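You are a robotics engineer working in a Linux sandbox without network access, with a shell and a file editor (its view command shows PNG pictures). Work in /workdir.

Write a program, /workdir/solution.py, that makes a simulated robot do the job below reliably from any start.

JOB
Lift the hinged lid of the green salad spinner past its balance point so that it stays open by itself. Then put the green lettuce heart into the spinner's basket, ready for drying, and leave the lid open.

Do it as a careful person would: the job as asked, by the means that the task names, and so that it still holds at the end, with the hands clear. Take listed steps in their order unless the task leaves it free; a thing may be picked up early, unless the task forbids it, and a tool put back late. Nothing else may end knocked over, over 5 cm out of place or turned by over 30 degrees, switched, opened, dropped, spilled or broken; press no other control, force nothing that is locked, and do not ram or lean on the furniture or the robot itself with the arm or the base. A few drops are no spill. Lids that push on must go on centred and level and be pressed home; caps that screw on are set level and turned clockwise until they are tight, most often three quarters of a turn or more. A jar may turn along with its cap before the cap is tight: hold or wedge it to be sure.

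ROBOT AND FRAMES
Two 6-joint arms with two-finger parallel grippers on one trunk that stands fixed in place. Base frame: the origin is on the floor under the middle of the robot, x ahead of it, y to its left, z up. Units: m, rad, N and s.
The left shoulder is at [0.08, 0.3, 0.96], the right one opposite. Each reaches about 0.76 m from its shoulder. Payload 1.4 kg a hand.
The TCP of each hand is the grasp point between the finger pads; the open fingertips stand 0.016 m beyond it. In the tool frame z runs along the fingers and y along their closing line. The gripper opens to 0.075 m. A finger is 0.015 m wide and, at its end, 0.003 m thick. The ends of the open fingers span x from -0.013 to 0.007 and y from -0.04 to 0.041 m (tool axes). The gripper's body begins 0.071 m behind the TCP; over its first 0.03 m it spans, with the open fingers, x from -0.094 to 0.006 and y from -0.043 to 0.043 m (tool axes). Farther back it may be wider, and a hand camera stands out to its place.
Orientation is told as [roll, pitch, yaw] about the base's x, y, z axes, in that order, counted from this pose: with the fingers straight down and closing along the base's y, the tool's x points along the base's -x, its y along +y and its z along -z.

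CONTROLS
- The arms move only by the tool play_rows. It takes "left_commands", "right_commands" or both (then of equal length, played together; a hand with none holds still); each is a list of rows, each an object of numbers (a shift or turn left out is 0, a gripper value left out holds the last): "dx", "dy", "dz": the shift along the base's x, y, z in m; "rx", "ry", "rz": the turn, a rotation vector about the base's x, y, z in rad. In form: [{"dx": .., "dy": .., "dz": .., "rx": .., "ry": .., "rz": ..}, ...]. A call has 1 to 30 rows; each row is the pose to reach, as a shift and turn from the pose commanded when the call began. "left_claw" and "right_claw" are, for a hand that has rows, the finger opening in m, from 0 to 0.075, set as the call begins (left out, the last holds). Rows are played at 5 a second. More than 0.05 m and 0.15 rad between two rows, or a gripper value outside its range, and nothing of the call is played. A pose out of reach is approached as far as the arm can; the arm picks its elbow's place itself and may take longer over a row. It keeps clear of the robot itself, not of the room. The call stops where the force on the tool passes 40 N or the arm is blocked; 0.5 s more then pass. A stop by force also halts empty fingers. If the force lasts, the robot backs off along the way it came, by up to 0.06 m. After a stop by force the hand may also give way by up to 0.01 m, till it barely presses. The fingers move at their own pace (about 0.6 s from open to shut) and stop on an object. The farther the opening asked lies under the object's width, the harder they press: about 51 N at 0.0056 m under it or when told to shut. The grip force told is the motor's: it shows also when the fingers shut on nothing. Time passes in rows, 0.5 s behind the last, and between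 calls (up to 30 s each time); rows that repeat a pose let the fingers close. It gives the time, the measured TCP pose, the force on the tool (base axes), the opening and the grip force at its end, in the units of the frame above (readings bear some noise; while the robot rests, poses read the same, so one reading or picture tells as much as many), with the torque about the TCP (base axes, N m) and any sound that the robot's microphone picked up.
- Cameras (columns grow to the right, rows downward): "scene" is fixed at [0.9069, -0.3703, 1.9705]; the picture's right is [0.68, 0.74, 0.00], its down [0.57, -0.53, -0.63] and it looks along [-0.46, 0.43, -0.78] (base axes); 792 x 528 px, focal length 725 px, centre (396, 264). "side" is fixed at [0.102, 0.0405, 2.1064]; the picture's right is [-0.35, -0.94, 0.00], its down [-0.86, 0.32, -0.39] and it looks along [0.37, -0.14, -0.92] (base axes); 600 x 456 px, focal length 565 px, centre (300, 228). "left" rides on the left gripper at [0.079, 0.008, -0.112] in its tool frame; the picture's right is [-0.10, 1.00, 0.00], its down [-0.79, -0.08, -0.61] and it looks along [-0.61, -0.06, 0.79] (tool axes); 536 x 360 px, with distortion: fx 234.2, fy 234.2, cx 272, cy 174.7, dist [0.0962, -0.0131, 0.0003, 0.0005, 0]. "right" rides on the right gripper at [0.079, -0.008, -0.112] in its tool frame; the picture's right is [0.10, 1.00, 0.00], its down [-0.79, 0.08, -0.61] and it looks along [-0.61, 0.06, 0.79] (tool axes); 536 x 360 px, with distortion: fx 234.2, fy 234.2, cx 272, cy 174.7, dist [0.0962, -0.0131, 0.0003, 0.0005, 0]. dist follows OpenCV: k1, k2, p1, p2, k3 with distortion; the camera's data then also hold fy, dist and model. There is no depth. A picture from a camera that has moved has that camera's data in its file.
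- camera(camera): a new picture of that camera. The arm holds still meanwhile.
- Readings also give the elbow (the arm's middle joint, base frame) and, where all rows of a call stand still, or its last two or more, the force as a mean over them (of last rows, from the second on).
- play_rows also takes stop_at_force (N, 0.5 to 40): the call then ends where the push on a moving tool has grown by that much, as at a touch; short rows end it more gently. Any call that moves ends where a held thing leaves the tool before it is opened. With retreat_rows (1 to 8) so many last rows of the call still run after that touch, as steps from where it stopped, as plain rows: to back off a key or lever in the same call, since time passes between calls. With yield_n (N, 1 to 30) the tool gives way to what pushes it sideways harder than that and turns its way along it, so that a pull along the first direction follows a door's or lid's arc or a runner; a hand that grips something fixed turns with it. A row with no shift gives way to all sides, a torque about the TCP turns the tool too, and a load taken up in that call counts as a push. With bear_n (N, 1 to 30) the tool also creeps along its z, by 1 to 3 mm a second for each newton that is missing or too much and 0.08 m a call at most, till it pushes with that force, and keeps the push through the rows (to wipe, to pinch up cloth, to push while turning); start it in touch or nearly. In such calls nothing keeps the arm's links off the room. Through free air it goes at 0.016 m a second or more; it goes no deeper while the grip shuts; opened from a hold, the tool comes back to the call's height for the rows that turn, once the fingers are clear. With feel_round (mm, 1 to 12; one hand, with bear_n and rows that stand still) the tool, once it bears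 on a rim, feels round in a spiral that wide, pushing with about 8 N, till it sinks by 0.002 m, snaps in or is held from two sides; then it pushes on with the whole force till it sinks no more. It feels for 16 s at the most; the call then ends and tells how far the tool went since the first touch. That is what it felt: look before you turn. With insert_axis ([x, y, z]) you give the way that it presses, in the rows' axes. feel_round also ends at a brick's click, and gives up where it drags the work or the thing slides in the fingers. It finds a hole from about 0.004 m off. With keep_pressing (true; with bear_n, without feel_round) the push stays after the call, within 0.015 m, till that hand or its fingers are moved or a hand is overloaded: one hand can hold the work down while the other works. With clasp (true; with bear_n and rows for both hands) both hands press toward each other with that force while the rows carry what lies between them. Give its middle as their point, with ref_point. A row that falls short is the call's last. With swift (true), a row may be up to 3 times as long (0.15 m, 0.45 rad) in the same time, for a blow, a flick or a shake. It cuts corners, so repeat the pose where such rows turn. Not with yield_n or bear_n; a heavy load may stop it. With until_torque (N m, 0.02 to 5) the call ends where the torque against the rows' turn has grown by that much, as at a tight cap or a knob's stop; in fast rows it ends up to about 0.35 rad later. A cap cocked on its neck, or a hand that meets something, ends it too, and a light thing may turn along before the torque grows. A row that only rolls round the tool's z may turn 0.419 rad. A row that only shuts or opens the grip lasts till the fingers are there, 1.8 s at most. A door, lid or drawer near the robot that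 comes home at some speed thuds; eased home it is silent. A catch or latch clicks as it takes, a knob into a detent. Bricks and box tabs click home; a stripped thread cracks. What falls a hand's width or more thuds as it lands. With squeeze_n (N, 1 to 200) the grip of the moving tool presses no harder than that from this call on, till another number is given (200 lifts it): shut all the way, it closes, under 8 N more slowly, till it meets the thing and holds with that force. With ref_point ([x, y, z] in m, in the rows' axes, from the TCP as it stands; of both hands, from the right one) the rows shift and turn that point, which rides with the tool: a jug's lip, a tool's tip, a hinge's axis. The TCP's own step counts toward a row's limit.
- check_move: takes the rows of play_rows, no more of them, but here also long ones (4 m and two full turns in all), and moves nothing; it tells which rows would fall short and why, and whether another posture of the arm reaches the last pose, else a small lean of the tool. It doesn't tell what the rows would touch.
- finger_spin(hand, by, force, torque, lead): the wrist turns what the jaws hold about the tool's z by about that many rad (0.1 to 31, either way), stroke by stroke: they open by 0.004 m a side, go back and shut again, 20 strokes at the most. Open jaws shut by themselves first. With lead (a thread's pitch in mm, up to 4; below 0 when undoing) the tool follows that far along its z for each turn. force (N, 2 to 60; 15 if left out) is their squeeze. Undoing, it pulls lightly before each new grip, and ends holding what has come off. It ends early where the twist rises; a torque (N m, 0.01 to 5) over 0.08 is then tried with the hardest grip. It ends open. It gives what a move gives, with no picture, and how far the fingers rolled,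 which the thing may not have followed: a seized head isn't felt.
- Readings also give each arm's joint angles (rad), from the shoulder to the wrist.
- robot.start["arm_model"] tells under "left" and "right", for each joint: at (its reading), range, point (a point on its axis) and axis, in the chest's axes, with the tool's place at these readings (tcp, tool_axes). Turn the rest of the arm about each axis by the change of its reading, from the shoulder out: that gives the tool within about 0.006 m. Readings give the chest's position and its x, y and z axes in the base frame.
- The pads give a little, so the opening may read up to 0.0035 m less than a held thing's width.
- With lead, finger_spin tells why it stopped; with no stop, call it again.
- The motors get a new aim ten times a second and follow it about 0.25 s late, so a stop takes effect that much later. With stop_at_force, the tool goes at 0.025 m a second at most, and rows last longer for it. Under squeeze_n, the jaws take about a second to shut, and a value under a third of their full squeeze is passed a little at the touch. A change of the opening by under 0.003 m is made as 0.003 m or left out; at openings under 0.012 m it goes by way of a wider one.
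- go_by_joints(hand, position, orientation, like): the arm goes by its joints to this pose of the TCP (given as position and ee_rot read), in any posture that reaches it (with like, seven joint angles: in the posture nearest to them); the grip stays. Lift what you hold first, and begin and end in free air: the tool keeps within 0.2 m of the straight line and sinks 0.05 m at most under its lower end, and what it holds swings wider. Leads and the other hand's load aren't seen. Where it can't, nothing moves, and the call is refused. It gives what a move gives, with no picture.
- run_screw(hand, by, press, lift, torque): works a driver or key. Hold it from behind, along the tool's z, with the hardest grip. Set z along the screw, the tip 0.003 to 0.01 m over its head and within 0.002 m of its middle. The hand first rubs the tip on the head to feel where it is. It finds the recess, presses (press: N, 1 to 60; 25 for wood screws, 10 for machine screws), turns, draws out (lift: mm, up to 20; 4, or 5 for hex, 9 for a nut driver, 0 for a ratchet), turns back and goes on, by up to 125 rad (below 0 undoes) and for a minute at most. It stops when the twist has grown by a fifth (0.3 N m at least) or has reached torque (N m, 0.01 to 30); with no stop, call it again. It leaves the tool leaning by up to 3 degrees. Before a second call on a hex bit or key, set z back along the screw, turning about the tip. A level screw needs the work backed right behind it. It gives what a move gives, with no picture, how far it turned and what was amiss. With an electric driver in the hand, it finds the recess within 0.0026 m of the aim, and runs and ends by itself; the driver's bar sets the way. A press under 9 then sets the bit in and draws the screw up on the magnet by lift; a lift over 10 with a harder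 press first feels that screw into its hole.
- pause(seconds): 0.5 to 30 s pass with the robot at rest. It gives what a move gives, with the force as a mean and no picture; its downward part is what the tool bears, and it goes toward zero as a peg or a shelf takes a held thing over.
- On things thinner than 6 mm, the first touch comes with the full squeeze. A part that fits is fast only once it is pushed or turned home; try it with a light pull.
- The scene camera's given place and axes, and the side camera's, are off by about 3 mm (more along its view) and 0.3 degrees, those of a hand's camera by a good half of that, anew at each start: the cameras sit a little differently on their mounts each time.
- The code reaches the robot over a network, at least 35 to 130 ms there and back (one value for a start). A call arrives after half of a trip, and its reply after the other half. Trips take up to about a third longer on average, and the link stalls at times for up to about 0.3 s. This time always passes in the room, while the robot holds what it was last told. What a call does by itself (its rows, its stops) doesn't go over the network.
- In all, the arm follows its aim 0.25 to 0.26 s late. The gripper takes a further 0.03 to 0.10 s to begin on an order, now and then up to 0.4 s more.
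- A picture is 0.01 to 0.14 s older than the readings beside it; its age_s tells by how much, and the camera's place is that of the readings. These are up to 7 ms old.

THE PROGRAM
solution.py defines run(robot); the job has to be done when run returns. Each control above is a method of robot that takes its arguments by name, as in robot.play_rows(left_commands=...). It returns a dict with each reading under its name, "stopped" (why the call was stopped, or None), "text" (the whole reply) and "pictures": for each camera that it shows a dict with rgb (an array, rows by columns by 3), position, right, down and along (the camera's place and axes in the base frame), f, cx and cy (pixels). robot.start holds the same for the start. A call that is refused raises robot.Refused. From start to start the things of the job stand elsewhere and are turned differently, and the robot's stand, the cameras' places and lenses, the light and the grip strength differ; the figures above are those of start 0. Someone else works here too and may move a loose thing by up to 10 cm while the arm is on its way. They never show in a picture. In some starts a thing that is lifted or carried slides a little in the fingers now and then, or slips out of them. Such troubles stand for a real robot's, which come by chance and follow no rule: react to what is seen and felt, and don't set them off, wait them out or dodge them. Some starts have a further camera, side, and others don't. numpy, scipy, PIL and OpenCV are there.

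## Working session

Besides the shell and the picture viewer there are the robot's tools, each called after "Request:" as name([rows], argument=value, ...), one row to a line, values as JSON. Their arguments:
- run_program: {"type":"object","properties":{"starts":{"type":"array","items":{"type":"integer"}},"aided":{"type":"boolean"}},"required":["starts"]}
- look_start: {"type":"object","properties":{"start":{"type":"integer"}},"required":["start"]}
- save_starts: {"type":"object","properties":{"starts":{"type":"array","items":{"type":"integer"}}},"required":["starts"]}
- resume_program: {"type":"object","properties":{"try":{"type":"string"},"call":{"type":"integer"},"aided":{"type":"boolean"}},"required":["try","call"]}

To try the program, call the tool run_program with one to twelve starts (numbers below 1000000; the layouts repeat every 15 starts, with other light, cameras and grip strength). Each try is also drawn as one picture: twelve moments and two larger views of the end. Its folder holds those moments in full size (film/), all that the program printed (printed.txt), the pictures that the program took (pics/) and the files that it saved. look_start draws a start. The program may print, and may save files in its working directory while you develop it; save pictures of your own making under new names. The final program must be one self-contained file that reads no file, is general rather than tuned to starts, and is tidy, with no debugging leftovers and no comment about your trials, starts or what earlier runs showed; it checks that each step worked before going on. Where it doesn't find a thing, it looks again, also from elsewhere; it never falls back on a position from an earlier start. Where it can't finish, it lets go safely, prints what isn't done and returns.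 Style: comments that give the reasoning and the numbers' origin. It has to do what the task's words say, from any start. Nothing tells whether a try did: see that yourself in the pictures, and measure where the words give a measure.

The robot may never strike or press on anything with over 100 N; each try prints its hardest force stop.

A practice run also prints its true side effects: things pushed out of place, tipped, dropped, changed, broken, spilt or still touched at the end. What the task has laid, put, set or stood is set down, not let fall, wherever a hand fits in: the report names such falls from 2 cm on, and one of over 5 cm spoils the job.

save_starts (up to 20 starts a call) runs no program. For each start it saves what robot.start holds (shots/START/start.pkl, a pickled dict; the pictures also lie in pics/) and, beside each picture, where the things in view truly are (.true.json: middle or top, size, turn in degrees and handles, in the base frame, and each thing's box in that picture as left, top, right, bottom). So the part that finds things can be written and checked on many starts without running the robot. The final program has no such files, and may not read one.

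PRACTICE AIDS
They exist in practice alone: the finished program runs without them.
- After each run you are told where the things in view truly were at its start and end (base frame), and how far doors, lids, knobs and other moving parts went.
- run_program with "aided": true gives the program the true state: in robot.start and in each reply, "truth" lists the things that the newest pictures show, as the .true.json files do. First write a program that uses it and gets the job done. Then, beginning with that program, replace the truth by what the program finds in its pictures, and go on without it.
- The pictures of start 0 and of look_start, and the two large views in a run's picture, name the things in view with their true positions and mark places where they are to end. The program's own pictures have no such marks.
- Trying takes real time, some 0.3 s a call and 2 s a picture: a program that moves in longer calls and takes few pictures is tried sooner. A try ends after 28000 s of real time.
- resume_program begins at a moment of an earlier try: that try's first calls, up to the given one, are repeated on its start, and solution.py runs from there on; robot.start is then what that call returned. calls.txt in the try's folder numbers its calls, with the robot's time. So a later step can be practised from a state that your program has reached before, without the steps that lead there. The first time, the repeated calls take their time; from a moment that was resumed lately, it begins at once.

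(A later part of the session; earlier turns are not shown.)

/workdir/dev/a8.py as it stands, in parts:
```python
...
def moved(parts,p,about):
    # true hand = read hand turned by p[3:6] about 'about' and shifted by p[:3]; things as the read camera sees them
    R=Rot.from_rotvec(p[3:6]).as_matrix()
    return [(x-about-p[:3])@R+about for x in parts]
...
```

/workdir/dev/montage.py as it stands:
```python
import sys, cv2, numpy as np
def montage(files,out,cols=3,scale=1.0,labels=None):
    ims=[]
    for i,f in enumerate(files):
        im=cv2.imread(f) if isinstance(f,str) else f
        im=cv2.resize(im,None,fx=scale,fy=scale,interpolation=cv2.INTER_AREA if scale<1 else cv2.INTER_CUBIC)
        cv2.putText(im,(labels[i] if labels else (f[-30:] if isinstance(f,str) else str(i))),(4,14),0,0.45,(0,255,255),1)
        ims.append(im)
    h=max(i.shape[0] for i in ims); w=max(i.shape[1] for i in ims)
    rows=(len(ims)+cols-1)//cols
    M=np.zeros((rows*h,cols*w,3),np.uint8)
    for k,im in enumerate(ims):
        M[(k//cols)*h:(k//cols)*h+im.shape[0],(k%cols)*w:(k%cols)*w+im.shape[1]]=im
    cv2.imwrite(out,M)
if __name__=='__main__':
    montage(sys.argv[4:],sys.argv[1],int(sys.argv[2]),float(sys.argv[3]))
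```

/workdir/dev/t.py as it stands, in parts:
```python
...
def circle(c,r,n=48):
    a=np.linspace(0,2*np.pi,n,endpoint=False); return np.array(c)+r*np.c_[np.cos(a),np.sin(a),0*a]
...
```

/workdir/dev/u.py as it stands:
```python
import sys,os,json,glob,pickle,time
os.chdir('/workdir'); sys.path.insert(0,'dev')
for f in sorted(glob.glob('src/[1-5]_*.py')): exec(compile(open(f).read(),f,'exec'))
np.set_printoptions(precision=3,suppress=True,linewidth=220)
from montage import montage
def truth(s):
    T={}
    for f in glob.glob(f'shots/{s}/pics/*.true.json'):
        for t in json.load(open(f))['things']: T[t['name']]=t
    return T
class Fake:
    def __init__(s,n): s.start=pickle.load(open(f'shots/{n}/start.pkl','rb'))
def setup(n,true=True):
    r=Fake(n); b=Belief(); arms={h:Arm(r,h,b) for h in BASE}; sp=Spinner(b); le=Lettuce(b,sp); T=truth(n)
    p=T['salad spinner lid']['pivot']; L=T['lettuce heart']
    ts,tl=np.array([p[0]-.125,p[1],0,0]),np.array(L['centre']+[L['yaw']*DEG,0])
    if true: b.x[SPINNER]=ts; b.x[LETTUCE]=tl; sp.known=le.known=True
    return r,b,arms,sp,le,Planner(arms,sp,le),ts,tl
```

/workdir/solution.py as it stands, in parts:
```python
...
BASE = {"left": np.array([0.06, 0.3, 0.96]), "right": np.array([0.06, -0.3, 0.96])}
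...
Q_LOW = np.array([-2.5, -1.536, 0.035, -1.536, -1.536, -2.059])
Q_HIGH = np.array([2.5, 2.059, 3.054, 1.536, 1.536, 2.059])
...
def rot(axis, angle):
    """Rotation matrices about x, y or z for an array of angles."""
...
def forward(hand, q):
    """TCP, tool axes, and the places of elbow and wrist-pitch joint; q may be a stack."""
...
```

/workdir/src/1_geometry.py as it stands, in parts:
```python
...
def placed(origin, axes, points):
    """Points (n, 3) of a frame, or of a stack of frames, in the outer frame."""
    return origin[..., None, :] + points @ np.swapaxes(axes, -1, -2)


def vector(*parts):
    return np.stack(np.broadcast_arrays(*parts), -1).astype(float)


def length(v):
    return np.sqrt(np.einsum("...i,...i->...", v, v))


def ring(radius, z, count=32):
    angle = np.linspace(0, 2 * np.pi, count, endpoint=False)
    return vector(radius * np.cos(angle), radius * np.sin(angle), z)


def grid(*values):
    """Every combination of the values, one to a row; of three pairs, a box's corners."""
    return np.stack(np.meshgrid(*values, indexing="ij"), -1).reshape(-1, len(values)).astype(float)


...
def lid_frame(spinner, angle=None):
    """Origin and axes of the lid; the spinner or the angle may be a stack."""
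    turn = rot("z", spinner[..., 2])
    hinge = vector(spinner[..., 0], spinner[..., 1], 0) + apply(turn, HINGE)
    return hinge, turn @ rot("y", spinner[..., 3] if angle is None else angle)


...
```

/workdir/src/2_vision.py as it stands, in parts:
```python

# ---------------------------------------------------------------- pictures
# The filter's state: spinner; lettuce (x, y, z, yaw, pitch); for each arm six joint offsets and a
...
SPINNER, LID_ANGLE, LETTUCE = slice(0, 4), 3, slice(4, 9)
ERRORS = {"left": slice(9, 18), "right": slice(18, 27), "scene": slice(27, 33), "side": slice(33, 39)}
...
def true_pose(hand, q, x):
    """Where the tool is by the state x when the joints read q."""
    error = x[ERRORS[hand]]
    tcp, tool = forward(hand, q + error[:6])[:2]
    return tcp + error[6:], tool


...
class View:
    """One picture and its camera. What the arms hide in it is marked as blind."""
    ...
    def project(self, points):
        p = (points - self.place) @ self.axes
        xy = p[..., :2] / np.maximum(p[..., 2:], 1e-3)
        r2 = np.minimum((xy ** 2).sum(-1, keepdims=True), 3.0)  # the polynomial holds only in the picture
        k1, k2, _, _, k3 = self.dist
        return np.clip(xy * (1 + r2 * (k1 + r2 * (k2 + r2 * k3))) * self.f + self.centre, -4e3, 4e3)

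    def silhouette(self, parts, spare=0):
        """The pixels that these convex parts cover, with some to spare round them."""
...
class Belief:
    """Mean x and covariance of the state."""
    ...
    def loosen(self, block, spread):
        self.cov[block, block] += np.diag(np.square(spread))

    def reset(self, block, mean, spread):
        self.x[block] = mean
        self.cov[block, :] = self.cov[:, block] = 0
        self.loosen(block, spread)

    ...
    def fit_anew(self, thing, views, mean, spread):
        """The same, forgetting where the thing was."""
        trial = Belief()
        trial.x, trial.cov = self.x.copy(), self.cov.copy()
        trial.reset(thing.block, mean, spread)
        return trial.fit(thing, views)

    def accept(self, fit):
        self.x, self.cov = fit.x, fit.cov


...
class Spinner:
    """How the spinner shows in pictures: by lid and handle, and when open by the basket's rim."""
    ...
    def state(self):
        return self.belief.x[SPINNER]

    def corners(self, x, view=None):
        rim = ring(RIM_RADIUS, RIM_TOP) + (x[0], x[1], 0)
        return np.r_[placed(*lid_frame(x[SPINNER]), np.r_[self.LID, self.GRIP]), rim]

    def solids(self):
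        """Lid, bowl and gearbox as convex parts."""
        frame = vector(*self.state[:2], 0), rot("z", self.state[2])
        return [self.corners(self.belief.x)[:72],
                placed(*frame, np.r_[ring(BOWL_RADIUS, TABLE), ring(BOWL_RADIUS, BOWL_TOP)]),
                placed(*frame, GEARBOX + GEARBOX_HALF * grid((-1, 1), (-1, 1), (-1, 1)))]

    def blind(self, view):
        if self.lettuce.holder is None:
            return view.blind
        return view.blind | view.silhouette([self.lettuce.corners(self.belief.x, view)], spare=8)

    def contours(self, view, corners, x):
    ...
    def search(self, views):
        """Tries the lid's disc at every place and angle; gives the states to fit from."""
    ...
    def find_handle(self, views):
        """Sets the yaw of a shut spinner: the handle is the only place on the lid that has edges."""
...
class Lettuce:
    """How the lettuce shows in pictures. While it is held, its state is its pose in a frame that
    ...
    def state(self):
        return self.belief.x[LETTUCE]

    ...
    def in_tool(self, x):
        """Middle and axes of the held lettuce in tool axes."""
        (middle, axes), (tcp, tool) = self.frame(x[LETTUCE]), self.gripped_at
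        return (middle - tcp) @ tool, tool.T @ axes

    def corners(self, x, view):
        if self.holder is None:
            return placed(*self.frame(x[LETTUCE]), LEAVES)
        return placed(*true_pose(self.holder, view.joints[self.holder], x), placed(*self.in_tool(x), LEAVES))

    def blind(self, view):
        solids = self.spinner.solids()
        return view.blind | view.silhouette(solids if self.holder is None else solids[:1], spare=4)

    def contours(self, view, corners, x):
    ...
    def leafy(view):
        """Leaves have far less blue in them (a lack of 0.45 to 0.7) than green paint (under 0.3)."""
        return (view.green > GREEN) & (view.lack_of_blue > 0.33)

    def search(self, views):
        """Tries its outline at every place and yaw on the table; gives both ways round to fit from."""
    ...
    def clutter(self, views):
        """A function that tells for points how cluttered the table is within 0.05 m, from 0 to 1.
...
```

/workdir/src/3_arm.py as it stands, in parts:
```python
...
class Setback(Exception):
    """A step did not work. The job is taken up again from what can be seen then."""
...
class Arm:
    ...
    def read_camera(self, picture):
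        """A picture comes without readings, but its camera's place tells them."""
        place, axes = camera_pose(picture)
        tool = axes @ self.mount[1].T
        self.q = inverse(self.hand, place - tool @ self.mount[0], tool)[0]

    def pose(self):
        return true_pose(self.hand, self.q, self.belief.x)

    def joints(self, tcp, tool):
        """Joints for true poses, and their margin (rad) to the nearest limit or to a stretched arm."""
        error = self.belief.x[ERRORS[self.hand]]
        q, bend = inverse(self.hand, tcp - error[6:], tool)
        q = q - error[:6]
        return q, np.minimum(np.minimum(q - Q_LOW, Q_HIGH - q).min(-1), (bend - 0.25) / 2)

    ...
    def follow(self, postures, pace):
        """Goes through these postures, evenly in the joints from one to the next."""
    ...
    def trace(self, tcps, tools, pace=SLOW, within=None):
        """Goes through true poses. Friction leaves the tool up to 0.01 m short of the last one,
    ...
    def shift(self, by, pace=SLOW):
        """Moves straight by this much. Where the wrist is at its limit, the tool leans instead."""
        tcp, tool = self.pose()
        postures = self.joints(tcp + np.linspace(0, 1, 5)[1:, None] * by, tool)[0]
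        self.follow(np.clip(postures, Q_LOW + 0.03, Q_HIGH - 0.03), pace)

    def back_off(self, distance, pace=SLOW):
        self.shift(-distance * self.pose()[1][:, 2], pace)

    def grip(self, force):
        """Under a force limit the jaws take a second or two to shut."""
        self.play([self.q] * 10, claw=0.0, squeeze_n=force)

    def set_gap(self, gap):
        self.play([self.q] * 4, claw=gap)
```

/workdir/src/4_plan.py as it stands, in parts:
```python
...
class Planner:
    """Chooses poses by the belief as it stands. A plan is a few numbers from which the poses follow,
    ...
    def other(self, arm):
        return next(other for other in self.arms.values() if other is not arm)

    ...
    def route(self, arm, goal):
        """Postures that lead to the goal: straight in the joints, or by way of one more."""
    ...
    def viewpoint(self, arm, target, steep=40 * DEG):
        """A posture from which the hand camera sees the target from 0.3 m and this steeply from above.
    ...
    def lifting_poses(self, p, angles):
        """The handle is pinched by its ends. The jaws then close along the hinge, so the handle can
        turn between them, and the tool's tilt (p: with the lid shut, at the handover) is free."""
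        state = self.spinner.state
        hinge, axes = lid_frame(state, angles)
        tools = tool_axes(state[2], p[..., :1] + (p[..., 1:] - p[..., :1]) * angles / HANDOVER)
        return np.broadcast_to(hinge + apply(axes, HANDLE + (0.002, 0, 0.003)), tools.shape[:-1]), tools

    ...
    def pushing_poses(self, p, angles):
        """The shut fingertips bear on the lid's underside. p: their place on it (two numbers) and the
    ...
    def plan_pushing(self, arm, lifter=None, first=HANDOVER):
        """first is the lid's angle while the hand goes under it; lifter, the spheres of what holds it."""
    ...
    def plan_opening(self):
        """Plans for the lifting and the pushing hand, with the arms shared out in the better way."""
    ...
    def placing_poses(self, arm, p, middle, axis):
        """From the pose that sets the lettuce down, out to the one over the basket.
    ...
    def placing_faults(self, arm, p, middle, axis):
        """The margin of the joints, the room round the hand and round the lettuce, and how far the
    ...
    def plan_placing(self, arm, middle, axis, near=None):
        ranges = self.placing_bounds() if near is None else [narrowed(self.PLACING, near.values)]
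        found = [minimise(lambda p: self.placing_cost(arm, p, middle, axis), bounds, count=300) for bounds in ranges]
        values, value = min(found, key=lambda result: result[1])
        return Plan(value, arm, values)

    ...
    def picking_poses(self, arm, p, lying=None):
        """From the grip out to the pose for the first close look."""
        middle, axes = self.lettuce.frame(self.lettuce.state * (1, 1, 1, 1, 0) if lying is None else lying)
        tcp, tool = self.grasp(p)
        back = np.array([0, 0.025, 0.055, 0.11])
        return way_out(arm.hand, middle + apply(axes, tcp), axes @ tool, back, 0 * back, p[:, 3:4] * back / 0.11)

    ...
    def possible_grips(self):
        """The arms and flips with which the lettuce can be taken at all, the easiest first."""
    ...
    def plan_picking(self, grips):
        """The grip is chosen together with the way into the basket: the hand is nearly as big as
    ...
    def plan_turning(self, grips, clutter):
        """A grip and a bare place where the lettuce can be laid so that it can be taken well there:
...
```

View /workdir/view/a.png

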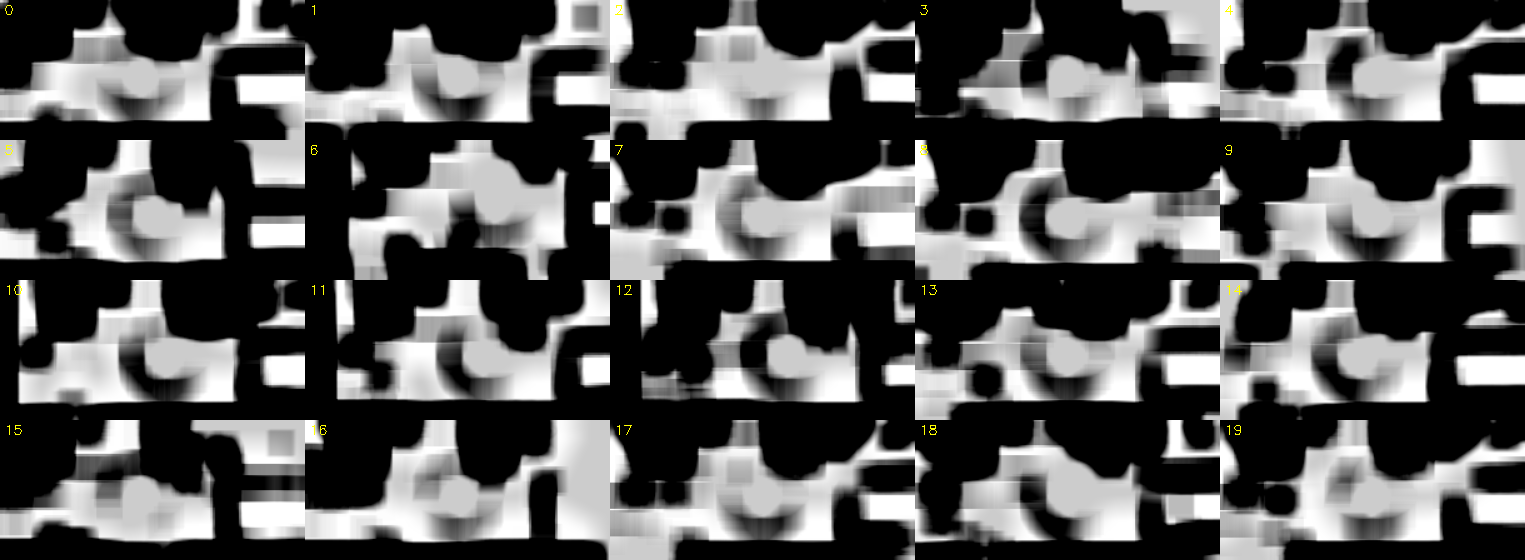

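```bash
cd /workdir
cat > src/5_job.py <<'E'


# ---------------------------------------------------------------- the job
HANDLE_SQUEEZE, LETTUCE_SQUEEZE = 20, 10  # N; the lettuce weighs about 1 N and is not to be bruised
LID_OPEN = 94 * DEG                       # well past the balance point
ATTEMPTS = 8


class Job:
    def __init__(self, robot):
        self.robot, self.belief = robot, Belief()
        self.arms = {hand: Arm(robot, hand, self.belief) for hand in BASE}
        self.spinner = Spinner(self.belief)
        self.lettuce = Lettuce(self.belief, self.spinner)
        self.planner = Planner(self.arms, self.spinner, self.lettuce)
        self.fixed = [name for name in ("scene", "side") if name in robot.start["pictures"]]
        self.lid_open = self.lettuce_in = False

    # Moving about
    def go(self, arm, goal):
        arm.follow(self.planner.route(arm, goal), CARRYING if self.lettuce.holder == arm.hand else BRISK)

    def go_to(self, arm, tcp, tool):
        goal, margin = arm.joints(tcp, tool)
        if margin < -0.02:
            raise Setback(f"the {arm.hand} arm can't reach a pose it needs")
        self.go(arm, np.clip(goal, Q_LOW, Q_HIGH))

    def rest(self, arm):
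        """Drawn back, raised and turned outward, an arm is clear of the table and hides little."""
        goal = np.array([0.45 * np.sign(BASE[arm.hand][1]), -0.45, 1.45, 1.3, 0, 0])
        if length(arm.q - goal) > 0.15:
            self.go(arm, goal)

    def begin(self):
        for arm in self.arms.values():
            low = CLUTTER + 0.06 - arm.pose()[0][2]
            if low > 0:  # a hand that hangs by the table's edge first goes straight up
                arm.shift(vector(0, 0, low), BRISK)
            self.rest(arm)

    # Looking
    def look(self, *cameras):
        views = []
        for name in cameras:
            picture = self.robot.camera(camera=name)["pictures"][name]
            if name in self.arms:
                self.arms[name].read_camera(picture)
            views.append(View(name, picture, self.arms, self.belief.x))
        return views

    def fits(self, fit, needed=0.45):
        """Takes a fit if it found its edges in the first view and asks no unlikely correction."""
        good = fit.support[0] > needed and fit.surprise < 30
        if good:
            self.belief.accept(fit)
        return good

    def check(self, thing, arm):
        """A close look that tells where the thing is from this hand, and that it hasn't been moved."""
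        if not self.fits(self.belief.fit(thing, self.look(arm.hand))):
            raise Setback(f"the {arm.hand} camera doesn't show the {thing.name} where it was")

    def seek(self, thing, views):
        """Searches these views for the thing, wherever it may be now."""
        fits = [self.belief.fit_anew(thing, views, *start) for start in thing.search(views)]
        fits = [fit for fit in fits if (fit.support > 0.45).any() and fit.surprise < 30]
        if fits:
            self.belief.accept(max(fits, key=lambda fit: np.nansum(fit.support)))
        return bool(fits)

    def nearest_arm(self, point):
        return min(self.arms.values(), key=lambda arm: length(BASE[arm.hand][:2] - point[:2]))

    def look_at(self, arm, target, **how):
        self.rest(self.planner.other(arm))
        self.go(arm, self.planner.viewpoint(arm, target, **how))
        return self.look(arm.hand)

    def find(self, thing, height):
        """Looks with the fixed cameras, and failing that over the table with the hands'."""
        views = self.look(*self.fixed)
        spots = list(vector([0.55, 0.65, 0.47, 0.55, 0.55, 0.55], [0, 0.22, 0.22, -0.25, 0.45, -0.48], height))
        while not self.seek(thing, views):
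            if not spots:
                raise Setback(f"the {thing.name} is nowhere to be seen")
            spot = spots.pop(0)
            views = self.look_at(self.nearest_arm(spot), spot)
        return views

    def find_spinner(self):
        views = self.find(self.spinner, BOWL_TOP)
        if self.spinner.state[3] < 5 * DEG:
            self.spinner.find_handle(views)
            self.belief.accept(self.belief.fit(self.spinner, views))
        self.spinner.known = True

    def lid_moved(self, angle, doubt):
        """The spinner stands loose, so working its lid may also shift and turn it a little."""
        self.belief.reset(slice(LID_ANGLE, LID_ANGLE + 1), angle, [doubt])
        self.belief.loosen(SPINNER, [0.003, 0.003, 1.5 * DEG, 0])

    # The lid
    def open_lid(self):
        if self.spinner.state[3] > HANDOVER - 5 * DEG:  # it stands ajar already, held by its hinge
            push = min((self.planner.plan_pushing(arm, first=self.spinner.state[3]) for arm in self.arms.values()),
                       key=lambda plan: plan.cost)
            self.survey_lid(push.arm)
            self.reach_under_lid(push)
        else:
            lift, push = self.planner.plan_opening()
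            self.survey_lid(push.arm)
            self.survey_lid(lift.arm)
            self.take_handle(lift)
            try:
                self.raise_lid(lift)
                self.reach_under_lid(push)
            except Setback:
                self.lower_lid(lift)
                raise
            self.let_go_of_handle(lift.arm)
        self.push_lid_over(push)

    def survey_lid(self, arm):
        """This look shows the arm's error before the hand comes near."""
        hinge, axes = lid_frame(self.spinner.state)
        if not self.fits(self.belief.fit(self.spinner, self.look_at(arm, hinge + axes @ LID_MIDDLE, steep=25 * DEG))):
            raise Setback(f"the {arm.hand} camera doesn't show the lid where it was")

    def handle_pose(self, lift, back=0.0):
        tcps, tools = self.planner.lifting_poses(lift.values, self.spinner.state[3:].clip(0))
        return tcps[0] - back * tools[0][:, 2], tools[0]

    def take_handle(self, lift):
        arm = lift.arm
        self.go_to(arm, *self.handle_pose(lift, 0.06))
        self.check(self.spinner, arm)
        try:
            arm.trace(*self.handle_pose(lift, 0.03), within=0.003)
            self.check(self.spinner, arm)
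            arm.trace(*self.handle_pose(lift), within=0.002)
            arm.grip(HANDLE_SQUEEZE)
            self.feel_handle(arm)
        except Setback:
            self.let_go_of_handle(arm)
            raise

    def feel_handle(self, arm):
        if abs(arm.gap - 2 * HANDLE_HALF[1]) > 0.005:
            raise Setback("the handle isn't between the fingers")

    def raise_lid(self, lift):
        lift.arm.trace(*self.planner.lifting_poses(lift.values, np.linspace(self.spinner.state[3], HANDOVER, 6)[1:]))
        self.lid_moved(HANDOVER - 1.5 * DEG, 3 * DEG)  # the arm sags under the lid
        self.feel_handle(lift.arm)

    def lower_lid(self, lift):
        """Rather than let it fall shut."""
        try:
            if lift.arm.gap > HANDLE_HALF[1]:
                lift.arm.trace(*self.planner.lifting_poses(lift.values, np.linspace(self.spinner.state[3], 2 * DEG, 6)))
        finally:
            self.lid_moved(0, 3 * DEG)
            self.let_go_of_handle(lift.arm)

    def let_go_of_handle(self, arm):
        arm.set_gap(OPEN)
        arm.back_off(0.07, CARRYING)
        self.rest(arm)

    def pushing_pose(self, push, below, back=0.0):
        """The pose with the fingertips this angle below the lid as it stands."""
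        tcps, tools = self.planner.pushing_poses(push.values, self.spinner.state[3:] - below)
        return tcps[0] - back * tools[0][:, 2], tools[0]

    def reach_under_lid(self, push):
        """The fingertips stop just short of the lid: pushing a lid that is held would shove the spinner."""
        arm = push.arm
        arm.set_gap(0.0)
        self.go_to(arm, *self.pushing_pose(push, HEADROOM, 0.08))
        try:
            self.check(self.spinner, arm)
            arm.trace(*self.pushing_pose(push, HEADROOM, 0.04), CARRYING)
            arm.trace(*self.pushing_pose(push, HEADROOM), CARRYING)
            self.check(self.spinner, arm)
            arm.trace(*self.pushing_pose(push, 2.5 * DEG), within=0.004)
        except Setback:
            self.leave_lid(arm)
            raise

    def leave_lid(self, arm):
        arm.back_off(0.06, CARRYING)
        arm.set_gap(OPEN)

    def push_lid_over(self, push):
        arm, aim = push.arm, LID_AIM
        try:
            for _ in range(3):
                angles = np.linspace(self.spinner.state[3], aim, int((aim - self.spinner.state[3]) / (6 * DEG)) + 2)
                arm.trace(*self.planner.pushing_poses(push.values, angles[1:]), within=0.004)
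                self.lid_moved(aim - DEG, 4 * DEG)
                if not self.fits(self.belief.fit(self.spinner, self.look(arm.hand, *self.fixed))):
                    raise Setback("the lid didn't follow the push")
                if self.spinner.state[3] > LID_OPEN + DEG:
                    break
                aim += min(LID_AIM - self.spinner.state[3], 6 * DEG)
        finally:
            self.leave_lid(arm)
        self.lid_moved(self.spinner.state[3], 2 * DEG)
        self.check(self.spinner, arm)  # it has to stay open with the hand away
        self.lid_open = self.spinner.state[3] > LID_OPEN

    # The lettuce
    def locate_lettuce(self):
        views = self.find(self.lettuce, TABLE + LYING)
        close = self.look_at(self.nearest_arm(self.lettuce.state), self.lettuce.state[:3])
        if not self.seek(self.lettuce, close):
            raise Setback("the lettuce doesn't show from close by")
        return close + views

    def move_lettuce(self):
        """Takes the lettuce to the basket, by way of another place on the table if it lies badly."""
        for turns_left in (2, 1, 0):
            views = self.locate_lettuce()
            grips = self.planner.possible_grips()
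            plan = self.planner.plan_picking(grips)
            # A cost of 5 stands for about 0.008 m of room and a drop of 0.018 m.
            if plan.cost < 5 or not turns_left:
                break
            turn = self.planner.plan_turning(grips, self.lettuce.clutter(views))
            if turn.cost > plan.cost - 2:
                break
            self.pick(turn)
            self.lay_on_table(turn, vector(*turn.values[5:7], TABLE + LYING, turn.values[7], 0))
        self.pick(plan)
        try:
            self.lay_in_basket(plan.arm)
        except Setback:
            if self.lettuce.holder:
                self.lay_on_table(plan, self.picked_from)
            raise

    def picking_pose(self, plan, step):
        tcps, tools = self.planner.picking_poses(plan.arm, plan.values[None])
        return tcps[0, step], tools[0, step]

    def pick(self, plan):
        """The jaws open only 0.015 m wider than the lettuce, so the hand comes in with a look at each step."""
        arm = plan.arm
        self.rest(self.planner.other(arm))
        self.go_to(arm, *self.picking_pose(plan, 3))
        try:
            for step in (2, 1, 0):
                self.belief.loosen(LETTUCE, [0.001, 0.001, 0, 2 * DEG, 0])
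                self.check(self.lettuce, arm)
                arm.trace(*self.picking_pose(plan, step), within=0.0025)
            arm.grip(LETTUCE_SQUEEZE)
            self.picked_from = self.lettuce.state * (1, 1, 1, 1, 0)
            self.lettuce.holder, self.lettuce.gripped_at = arm.hand, arm.pose()
            self.feel_lettuce(arm)
            arm.shift(vector(0, 0, 0.02))
            arm.shift(vector(0, 0, 0.05), CARRYING)
            self.feel_lettuce(arm)
        except Setback:
            self.lettuce.holder = None
            arm.set_gap(OPEN)
            arm.back_off(0.06, CARRYING)
            raise

    def feel_lettuce(self, arm):
        if not 0.035 < arm.gap < 0.0735:
            self.lettuce.holder = None
            arm.set_gap(OPEN)
            raise Setback("the lettuce isn't between the fingers")

    def see_in_hand(self, arm, view):
        """It may slide or swing between the fingers. Gives its middle and axis in tool axes."""
        self.feel_lettuce(arm)
        for slid in (1, 4):
            spread = slid * np.array([0.003, 0.003, 0.003, 4 * DEG, 6 * DEG])
            if self.fits(self.belief.fit_anew(self.lettuce, view, self.lettuce.state, spread)):
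                break
        middle, axes = self.lettuce.in_tool(self.belief.x)
        return middle, axes[:, 0]

    def let_go_of_lettuce(self, arm):
        arm.set_gap(min(arm.gap + 0.006, OPEN))  # it slides down between the jaws rather than falls
        self.lettuce.holder = None
        arm.set_gap(OPEN)

    def lay_on_table(self, plan, there):
        arm = plan.arm
        tcps, tools = (poses[0] for poses in self.planner.picking_poses(arm, plan.values[None], there))
        try:
            above = np.clip(arm.joints(tcps[0] + (0, 0, 0.06), tools[0])[0], Q_LOW + 0.03, Q_HIGH - 0.03)
            self.go(arm, above)
            self.see_in_hand(arm, self.look(arm.hand))
            core = placed(tcps[0], tools[0], placed(*self.lettuce.in_tool(self.belief.x), CORE))
            tcps = tcps + (0, 0, max(TABLE + LYING - CORE_RADII.max() - (core[:, 2] - CORE_RADII).min(), -0.005))
            arm.trace(tcps[0], tools[0], within=0.003)
        finally:
            self.let_go_of_lettuce(arm)
        arm.trace(tcps[1:], tools[1:], CARRYING)
        self.rest(arm)

    def lay_in_basket(self, arm):
        def poses():
            return (part[0] for part in self.planner.placing_poses(arm, plan.values[None], *held))

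        held = self.see_in_hand(arm, self.look(arm.hand))
        plan = self.planner.plan_placing(arm, *held)
        tcps, tools = poses()
        self.go_to(arm, tcps[-1], tools[-1])
        for step in (3, 0):  # a look from above the basket, and one with the lettuce half way in
            views = self.look(arm.hand)
            held = self.see_in_hand(arm, views)
            if not self.fits(self.belief.fit(self.spinner, views)):
                print("basket not confirmed")
            plan = self.planner.plan_placing(arm, *held, near=plan)
            tcps, tools = poses()
            way = slice(4, 2, -1) if step else slice(3, None, -1)
            arm.trace(tcps[way], tools[way], within=0.003)
            self.feel_lettuce(arm)
        self.let_go_of_lettuce(arm)
        arm.trace(tcps[1:], tools[1:])

    def see_result(self):
        """From above the basket: are there leaves in it, and is the lid still open?"""
        middle = vector(*self.spinner.state[:2], FLOOR + 2 * LYING)
        views = self.look_at(self.nearest_arm(middle), middle, steep=60 * DEG)
        self.lid_moved(self.spinner.state[3], 2 * DEG)
        self.fits(self.belief.fit(self.spinner, views))
        self.lid_open = self.spinner.state[3] > LID_OPEN
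        self.lettuce_in = self.lettuce.share_in_basket(views[0]) > 0.25

    def do(self):
        self.begin()
        self.find_spinner()
        self.lid_open = self.spinner.state[3] > LID_OPEN
        if not self.lid_open:
            self.open_lid()
        if self.lid_open and not self.lettuce_in:
            self.move_lettuce()
            self.see_result()


def run(robot):
    job = Job(robot)
    for _ in range(ATTEMPTS):
        try:
            job.do()
        except Setback as why:
            print(f"Setback: {why}.")
        if job.lid_open and job.lettuce_in:
            break
    job.begin()
    print("Done." if job.lid_open and job.lettuce_in else "Not done.")
E
cat >> src/2_vision.py <<'E'

    def share_in_basket(self, view):
        """The leaves seen through the basket's opening, as a share of what a whole lettuce shows there."""
        view.aim(self.belief.x)
        x, y, yaw, _ = self.spinner.state
        opening = view.silhouette([ring(RIM_RADIUS - 0.008, RIM_TOP) + (x, y, 0)])
        # The green gearbox reaches a little way into the basket.
        gearbox = placed(vector(x, y, 0), rot("z", yaw), grid((-0.035, 0.035), (-0.12, -0.075), (0.99, RIM_TOP)))
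        opening &= 1 - (view.blind | view.silhouette([gearbox, self.spinner.solids()[0]], spare=2))
        return (opening & self.leafy(view)).sum() / max(view.silhouette([LEAVES + (x, y, FLOOR + LYING)]).sum(), 1)
E
cat > dev/dbg.py <<'E'


# ======== development hooks (not part of the final program)
import pickle, time, os, traceback
np.set_printoptions(precision=3,suppress=True,linewidth=220)
LOG=open('log.txt','w'); REC=[]; CNT=[0]
def log(*a): print(*a,file=LOG,flush=True)
def _overlay(thing,view,x0,x1,name):
    im=view.rgb[:,:,::-1].copy(); bl=None
    for x,col in ((x0,(255,255,0)),(x1,(255,0,255))):
        view.aim(x); c=thing.corners(x,view); bl=thing.blind(view)
        for kind,mix,nr in thing.contours(view,c,x):
            for u in view.project(mix@c): cv2.circle(im,(int(u[0]*8),int(u[1]*8)),7,col,-1,cv2.LINE_AA,3)
    cv2.drawContours(im,cv2.findContours(bl,cv2.RETR_LIST,cv2.CHAIN_APPROX_NONE)[0],-1,(0,0,255),1)
    os.makedirs('fits',exist_ok=True); cv2.imwrite('fits/'+name+'.jpg',im,[1,88])
_vi=View.__init__
def vi(s,name,picture,arms,x):
    _vi(s,name,picture,arms,x); s.rgb=np.asarray(picture['rgb']); s.id=len(REC)
    REC.append(dict(name=name,picture={k:v for k,v in picture.items() if k!='rgb'},png=cv2.imencode('.png',s.rgb)[1],q={h:(a.q,a.gap) for h,a in arms.items()},x=x.copy(),cov=JOB[0].belief.cov.copy(),holder=JOB[0].lettuce.holder,at=JOB[0].lettuce.gripped_at))
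View.__init__=vi
_fit=Belief.fit
def fit(s,thing,views):
    f=_fit(s,thing,views); CNT[0]+=1; sc=np.array([1e3,1e3,1/DEG,1/DEG]) if thing.block==SPINNER else np.array([1e3,1e3,1e3,1/DEG,1/DEG]); ex=''
    for v in views:
        _overlay(thing,v,s.x,f.x,'%03d_%s_%s'%(CNT[0],thing.name[:3],v.name))
        if v.name in BASE: ex+=' hand %s off %s'%(((true_pose(v.name,v.joints[v.name],f.x)[0]-true_pose(v.name,v.joints[v.name],s.x)[0])*1e3).round(1),(f.x[ERRORS[v.name]][:6]/DEG).round(1))
    log('  fit',CNT[0],thing.name[:7],[(v.name,v.id) for v in views],'sup',f.support.round(2),'sur %.0f'%f.surprise,(f.x[thing.block]*sc).round(1),'d',((f.x-s.x)[thing.block]*sc).round(1),ex)
    return f
Belief.fit=fit
def _wrap(cls,name,show=False):
    g=getattr(cls,name)
    def w(s,*a,**k):
        t=time.process_time()
        if not show: log(name,[x.hand if isinstance(x,Arm) else '' for x in a])
        try: r=g(s,*a,**k)
        except Setback as e: log('  !!',name,e); raise
        if show:
            for p in (r if isinstance(r,list) or not isinstance(r,Plan) else [r]): log('  ',name,p.arm.hand,'cost %.1f'%p.cost,p.values.round(3),'%.1fs'%(time.process_time()-t))
        return r
    setattr(cls,name,w)
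for n in 'begin find_spinner open_lid survey_lid take_handle raise_lid lower_lid let_go_of_handle reach_under_lid push_lid_over locate_lettuce pick lay_on_table lay_in_basket let_go_of_lettuce see_result'.split():
    if hasattr(Job,n): _wrap(Job,n)
for n in 'plan_opening plan_picking plan_turning plan_placing'.split(): _wrap(Planner,n,True)
_pp=Planner.plan_placing
def pp(s,arm,middle,axis,near=None):
    p=_pp(s,arm,middle,axis,near); f=s.placing_faults(arm,p.values[None],middle,axis)
    log('      held',(middle*1e3).round(),axis.round(2),'margin %.2f room %.0f let %.0f sink %.0f'%(f[0].min(),f[1].min()*1e3,f[2].min()*1e3,f[3][0]*1e3)); return p
Planner.plan_placing=pp
_play=Arm.play
def play(s,postures,claw=None,**o):
    try: _play(s,postures,claw,**o)
    finally:
        a,b=forward(s.hand,s.q),forward(s.hand,np.array(postures[-1])); r=LAST[0]
        log('    play',s.hand[0],len(postures),'t %.1f'%r['t'],'at',s.pose()[0],'err',((a[0]-b[0])*1e3).round(1),'%.1fdeg'%(Rot.from_matrix(a[1]@b[1].T).magnitude()/DEG),'gap',s.gap,'F',r[s.hand+'_force'],r['stopped'] or '',[l for l in r['text'].split('\n') if 'sound' in l.lower() or 'hear' in l.lower()] or '')
Arm.play=play
LAST=[None]; JOB=[None]
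_read=Arm.read
def read(s,reply): LAST[0]=reply; return _read(s,reply)
Arm.read=read
_ji=Job.__init__
def ji(s,robot):
    JOB[0]=s; _ji(s,robot)
    if os.environ.get('NOSIDE') or NOSIDE: s.fixed=['scene']
Job.__init__=ji
_sb=Lettuce.share_in_basket
def sb(s,v): r=_sb(s,v); log('  share',v.name,'%.2f'%r); return r
Lettuce.share_in_basket=sb
_run=run
def run(robot):
    try: _run(robot)
    except Exception: log(traceback.format_exc()); print(traceback.format_exc()[-700:])
    finally: pickle.dump(dict(rec=REC,start={k:v for k,v in robot.start.items() if k not in('pictures','truth')},mount={h:a.mount for h,a in JOB[0].arms.items()}),open('rec.pkl','wb'))
E
cat > dev/build.sh <<'E'
#!/bin/bash
# dev/build.sh [dbg] [extra python lines]
cd /workdir; cat src/[1-5]_*.py > solution.py
if [ "$1" = dbg ]; then cat dev/dbg.py >> solution.py; echo "NOSIDE=False" >> solution.py; echo "$2" >> solution.py; fi
python3 -m py_compile solution.py && wc -l solution.py
E
chmod +x dev/build.sh; sed -i 's/^ATTEMPTS = 8/ATTEMPTS = 2/' src/5_job.py; dev/build.sh dbg
cat > dev/c4.py <<'E'
exec(open('dev/u.py').read())
for n in (0,1,2,10,12,4,7,14,6):
    r,b,arms,sp,le,P,ts,tl=setup(n); V=[View(c,r.start['pictures'][c],arms,b.x) for c in ('scene','side')]; cl=le.clutter(V); b.x[3]=LID_AIM
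    t=time.time(); G=P.possible_grips(); pl=P.plan_picking(G); t1=time.time(); tu=P.plan_turning(G,cl)
    print(n,tl[:2],'%.0f'%(tl[3]/DEG),[(g.arm.hand[0],round(g.values[4]),round(g.cost,1)) for g in G],'direct %s %.1f %.1fs'%(pl.arm.hand[0],pl.cost,t1-t),'turn %s %.1f'%(tu.arm.hand[0],tu.cost),(tu.values*np.r_[1e3,[1/DEG]*4,1e3,1e3,1/DEG,1e3,[1/DEG]*4]).round(),'%.1fs'%(time.time()-t1))
print(forward('left',np.array([.45,-.45,1.45,1.3,0,0])))
E
python3 dev/c4.py
```

```text
1461 solution.py
0 [0.53  0.252] -172 [('l', 3, np.float64(0.0))] direct l 10.3 2.6s turn l 2.2 [ -28.   16.    0.   30.  180.  432.  284. -291.  -27.   25.   -0.   29.    0.] 4.1s
1 [0.614 0.231] -159 [('l', 3, np.float64(0.0))] direct l 11.7 2.5s turn l 2.1 [ -27.   37.    1.   20.  180.  460.  263. -269.  -26.   19.   -3.   24.    0.] 4.0s
2 [0.618 0.183] 171 [('l', 3, np.float64(0.1))] direct l 12.0 2.5s turn l 2.6 [-30.  38.   6.  30. 180. 482. 235. 258. -26.  26.   6.  27.   0.] 4.1s
10 [0.529 0.239] -163 [('l', 3, np.float64(0.0)), ('r', 3, np.float64(31.7))] direct l 12.8 2.5s turn l 1.7 [ -35.   20.    0.   23.  180.  420.  199. -277.  -30.   38.   -3.    0.    0.] 6.5s
12 [0.677 0.113] 124 [('l', 3, np.float64(6.0))] direct l 22.0 2.5s turn l 15.0 [-14.  53. -12.   2. 180. 430. 130.  79. -26.  29.  -3.  29.   0.] 4.0s
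4 [0.694 0.227] -44 [('l', 0, np.float64(0.5))] direct l 3.6 2.4s turn l 3.8 [-35.  43.   8.  21.   0. 614. 262. -36. -27.  31.  -1.  19.   0.] 3.8s
7 [0.677 0.218] -37 [('l', 0, np.float64(0.1))] direct l 2.9 2.3s turn l 2.5 [-35.  38.   4.   2.   0. 561. 210. -13. -27.  37.  -1.  14.   0.] 3.8s
14 [0.605 0.294] -79 [('l', 0, np.float64(1.8)), ('l', 3, np.float64(1.9))] direct l 4.3 4.6s turn l 4.7 [-27.  39.  12.  16.   0. 483. 309. -79. -26.  27.   1.  12.   0.] 6.3s
6 [0.524 0.094] 71 [('l', 3, np.float64(0.1)), ('l', 0, np.float64(0.1)), ('r', 0, np.float64(0.2))] direct r 1.5 6.7s turn l 2.3 [-27.  -1.  -7.  30.   0. 479. 141.  41. -27.  35.  -0.   7.   0.] 6.0s
(array([0.266, 0.4  , 1.188]), array([[-0.6  , -0.435,  0.671],
       [-0.29 ,  0.9  ,  0.324],
       [-0.746,  0.   , -0.666]]), array([-0.025,  0.259,  1.198]), array([0.131, 0.334, 1.381]))
```

Request:
run_program(starts=[3,5,0])

```text
start 3: the program ran to its end; ended at 117 s after 63 calls; force stops 0; side effects: none; picture: runs/007_start3/film.png
truly, at the start (base frame, m): salad spinner lid middle [0.545, 0.0, 1.072], turned to -0.0 degrees (shut 0.0, open 100.0); lettuce heart middle [0.463, 0.287, 0.931], turned 23.0 degrees; felt waxing pad middle [0.46, 0.515, 0.925], turned 97.0 degrees; market tray middle [0.5, -0.5, 0.93], turned 90.0 degrees; comfrey packet middle [0.58, 0.52, 0.909], turned 86.0 degrees; spinner basket middle [0.55, 0.0, 0.986], turned to 0.0 degrees (shut 0.0, open 360.0); salad spinner middle [0.55, -0.015, 0.983], turned -90.0 degrees; salad spinner crank middle [0.55, -0.195, 0.977], turned to 0.0 degrees (shut 0.0, open 360.0)
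truly, at the end (base frame, m): salad spinner lid middle [0.687, 0.0, 1.2], turned to 97.2 degrees (shut 0.0, open 100.0); lettuce heart middle [0.463, 0.287, 0.931], turned 23.0 degrees; spinner basket top [0.545, -0.001, 0.954], turned -90.0 degrees; felt waxing pad middle [0.46, 0.515, 0.925], turned 97.0 degrees; market tray middle [0.5, -0.5, 0.93], turned 90.0 degrees; salad spinner crank middle [0.546, -0.195, 0.977], turned to 0.0 degrees (shut 0.0, open 360.0); comfrey packet middle [0.58, 0.52, 0.909], turned 86.0 degrees
truly, parts that move: salad spinner lid turns from 0 (shut) to 100 (open) degrees: -0 at the start, -0 to 97.2 on the way, 97.2 at the end; spinner basket turns from 0 (shut) to 360 (open) degrees: 0 at the start, 0 to 0 on the way, -0 at the end; salad spinner crank turns from 0 (shut) to 360 (open) degrees: 0 at the start, 0 to 0 on the way, 0 at the end; bottle capper lever turns from 0 (shut) to 53 (open) degrees: -0 at the start, -0 to -0 on the way, -0 at the end; soap press lever turns from 0 (shut) to 53 (open) degrees: -0 at the start, -0 to -0 on the way, -0 at the end; spinner basket turns from 0 (shut) to 360 (open) degrees: -0 at the start, -0 to -0 on the way, 0 at the end
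Setback: the right camera doesn't show the salad spinner where it was.
Setback: the lid didn't follow the push.
Not done.

start 5: the program ran to its end; ended at 111 s after 52 calls; force stops 0; side effects: none; picture: runs/007_start5/film.png
truly, at the start (base frame, m): salad spinner lid middle [0.545, 0.0, 1.072], turned to -0.0 degrees (shut 0.0, open 100.0); lettuce heart middle [0.636, 0.244, 0.931], turned -32.0 degrees; felt waxing pad middle [0.46, 0.401, 0.925], turned 97.0 degrees; market tray middle [0.5, -0.5, 0.93], turned 90.0 degrees; comfrey packet middle [0.58, 0.52, 0.909], turned 86.0 degrees; spinner basket middle [0.55, 0.0, 0.986], turned to 0.0 degrees (shut 0.0, open 360.0); salad spinner middle [0.55, -0.015, 0.983], turned -90.0 degrees; salad spinner crank middle [0.55, -0.195, 0.977], turned to 0.0 degrees (shut 0.0, open 360.0)
truly, at the end (base frame, m): salad spinner lid middle [0.542, 0.0, 1.083], turned to 5.1 degrees (shut 0.0, open 100.0); lettuce heart middle [0.636, 0.244, 0.931], turned -32.0 degrees; felt waxing pad middle [0.46, 0.401, 0.925], turned 97.0 degrees; market tray middle [0.5, -0.5, 0.93], turned 90.0 degrees; salad spinner crank middle [0.55, -0.194, 0.977], turned to -0.0 degrees (shut 0.0, open 360.0); comfrey packet middle [0.58, 0.52, 0.909], turned 86.0 degrees
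truly, parts that move: salad spinner lid turns from 0 (shut) to 100 (open) degrees: -0 at the start, -0 to 30.7 on the way, 5.1 at the end; spinner basket turns from 0 (shut) to 360 (open) degrees: 0 at the start, 0 to 0 on the way, -0 at the end; salad spinner crank turns from 0 (shut) to 360 (open) degrees: 0 at the start, 0 to 0 on the way, -0 at the end; bottle capper lever turns from 0 (shut) to 53 (open) degrees: -0 at the start, -0 to -0 on the way, -0 at the end
Setback: the right camera doesn't show the salad spinner where it was.
Setback: the left camera doesn't show the salad spinner where it was.
Not done.

start 0: the program ran to its end; ended at 87 s after 56 calls; force stops 0; side effects: none; picture: runs/007_start0/film.png
truly, at the start (base frame, m): salad spinner lid middle [0.545, 0.05, 1.072], turned to -0.0 degrees (shut 0.0, open 100.0); lettuce heart middle [0.53, 0.252, 0.931], turned -172.0 degrees; felt waxing pad middle [0.374, 0.42, 0.925], turned 97.0 degrees; market tray middle [0.5, -0.45, 0.93], turned 90.0 degrees; spinner basket middle [0.55, 0.05, 0.986], turned to 0.0 degrees (shut 0.0, open 360.0); salad spinner middle [0.55, 0.035, 0.983], turned -90.0 degrees; comfrey packet middle [0.58, 0.57, 0.909], turned 86.0 degrees; salad spinner crank middle [0.55, -0.145, 0.977], turned to 0.0 degrees (shut 0.0, open 360.0)
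truly, at the end (base frame, m): salad spinner lid middle [0.687, 0.046, 1.201], turned to 94.5 degrees (shut 0.0, open 100.0); lettuce heart middle [0.53, 0.252, 0.931], turned -172.0 degrees; spinner basket top [0.552, 0.049, 0.954], turned -91.0 degrees; felt waxing pad middle [0.374, 0.42, 0.925], turned 97.0 degrees; market tray middle [0.5, -0.45, 0.93], turned 90.0 degrees; salad spinner crank middle [0.547, -0.146, 0.977], turned to -0.0 degrees (shut 0.0, open 360.0)
truly, parts that move: salad spinner lid turns from 0 (shut) to 100 (open) degrees: -0 at the start, -0 to 94.7 on the way, 94.5 at the end; spinner basket turns from 0 (shut) to 360 (open) degrees: 0 at the start, 0 to 0 on the way, 0 at the end; salad spinner crank turns from 0 (shut) to 360 (open) degrees: 0 at the start, 0 to 0 on the way, -0 at the end; bottle capper lever turns from 0 (shut) to 53 (open) degrees: -0 at the start, -0 to -0 on the way, -0 at the end; spinner basket turns from 0 (shut) to 360 (open) degrees: 0 at the start, 0 to 0 on the way, 0 at the end; spinner basket turns from 0 (shut) to 360 (open) degrees: -0 at the start, -0 to -0 on the way, -0 at the end; soap press lever turns from 0 (shut) to 53 (open) degrees: -0 at the start, -0 to -0 on the way, -0 at the end
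Setback: the lid didn't follow the push.
Setback: the left camera doesn't show the lettuce heart where it was.
Not done.
```

```bash
cd /workdir && wc -l src/* && ls runs
```

```text
  202 src/1_geometry.py
  407 src/2_vision.py
  107 src/3_arm.py
  314 src/4_plan.py
  357 src/5_job.py
 1387 total
002_start1
003_start5
004_start5
005_start1
005_start3
005_start5
006_start3
007_start0
007_start3
007_start5
```

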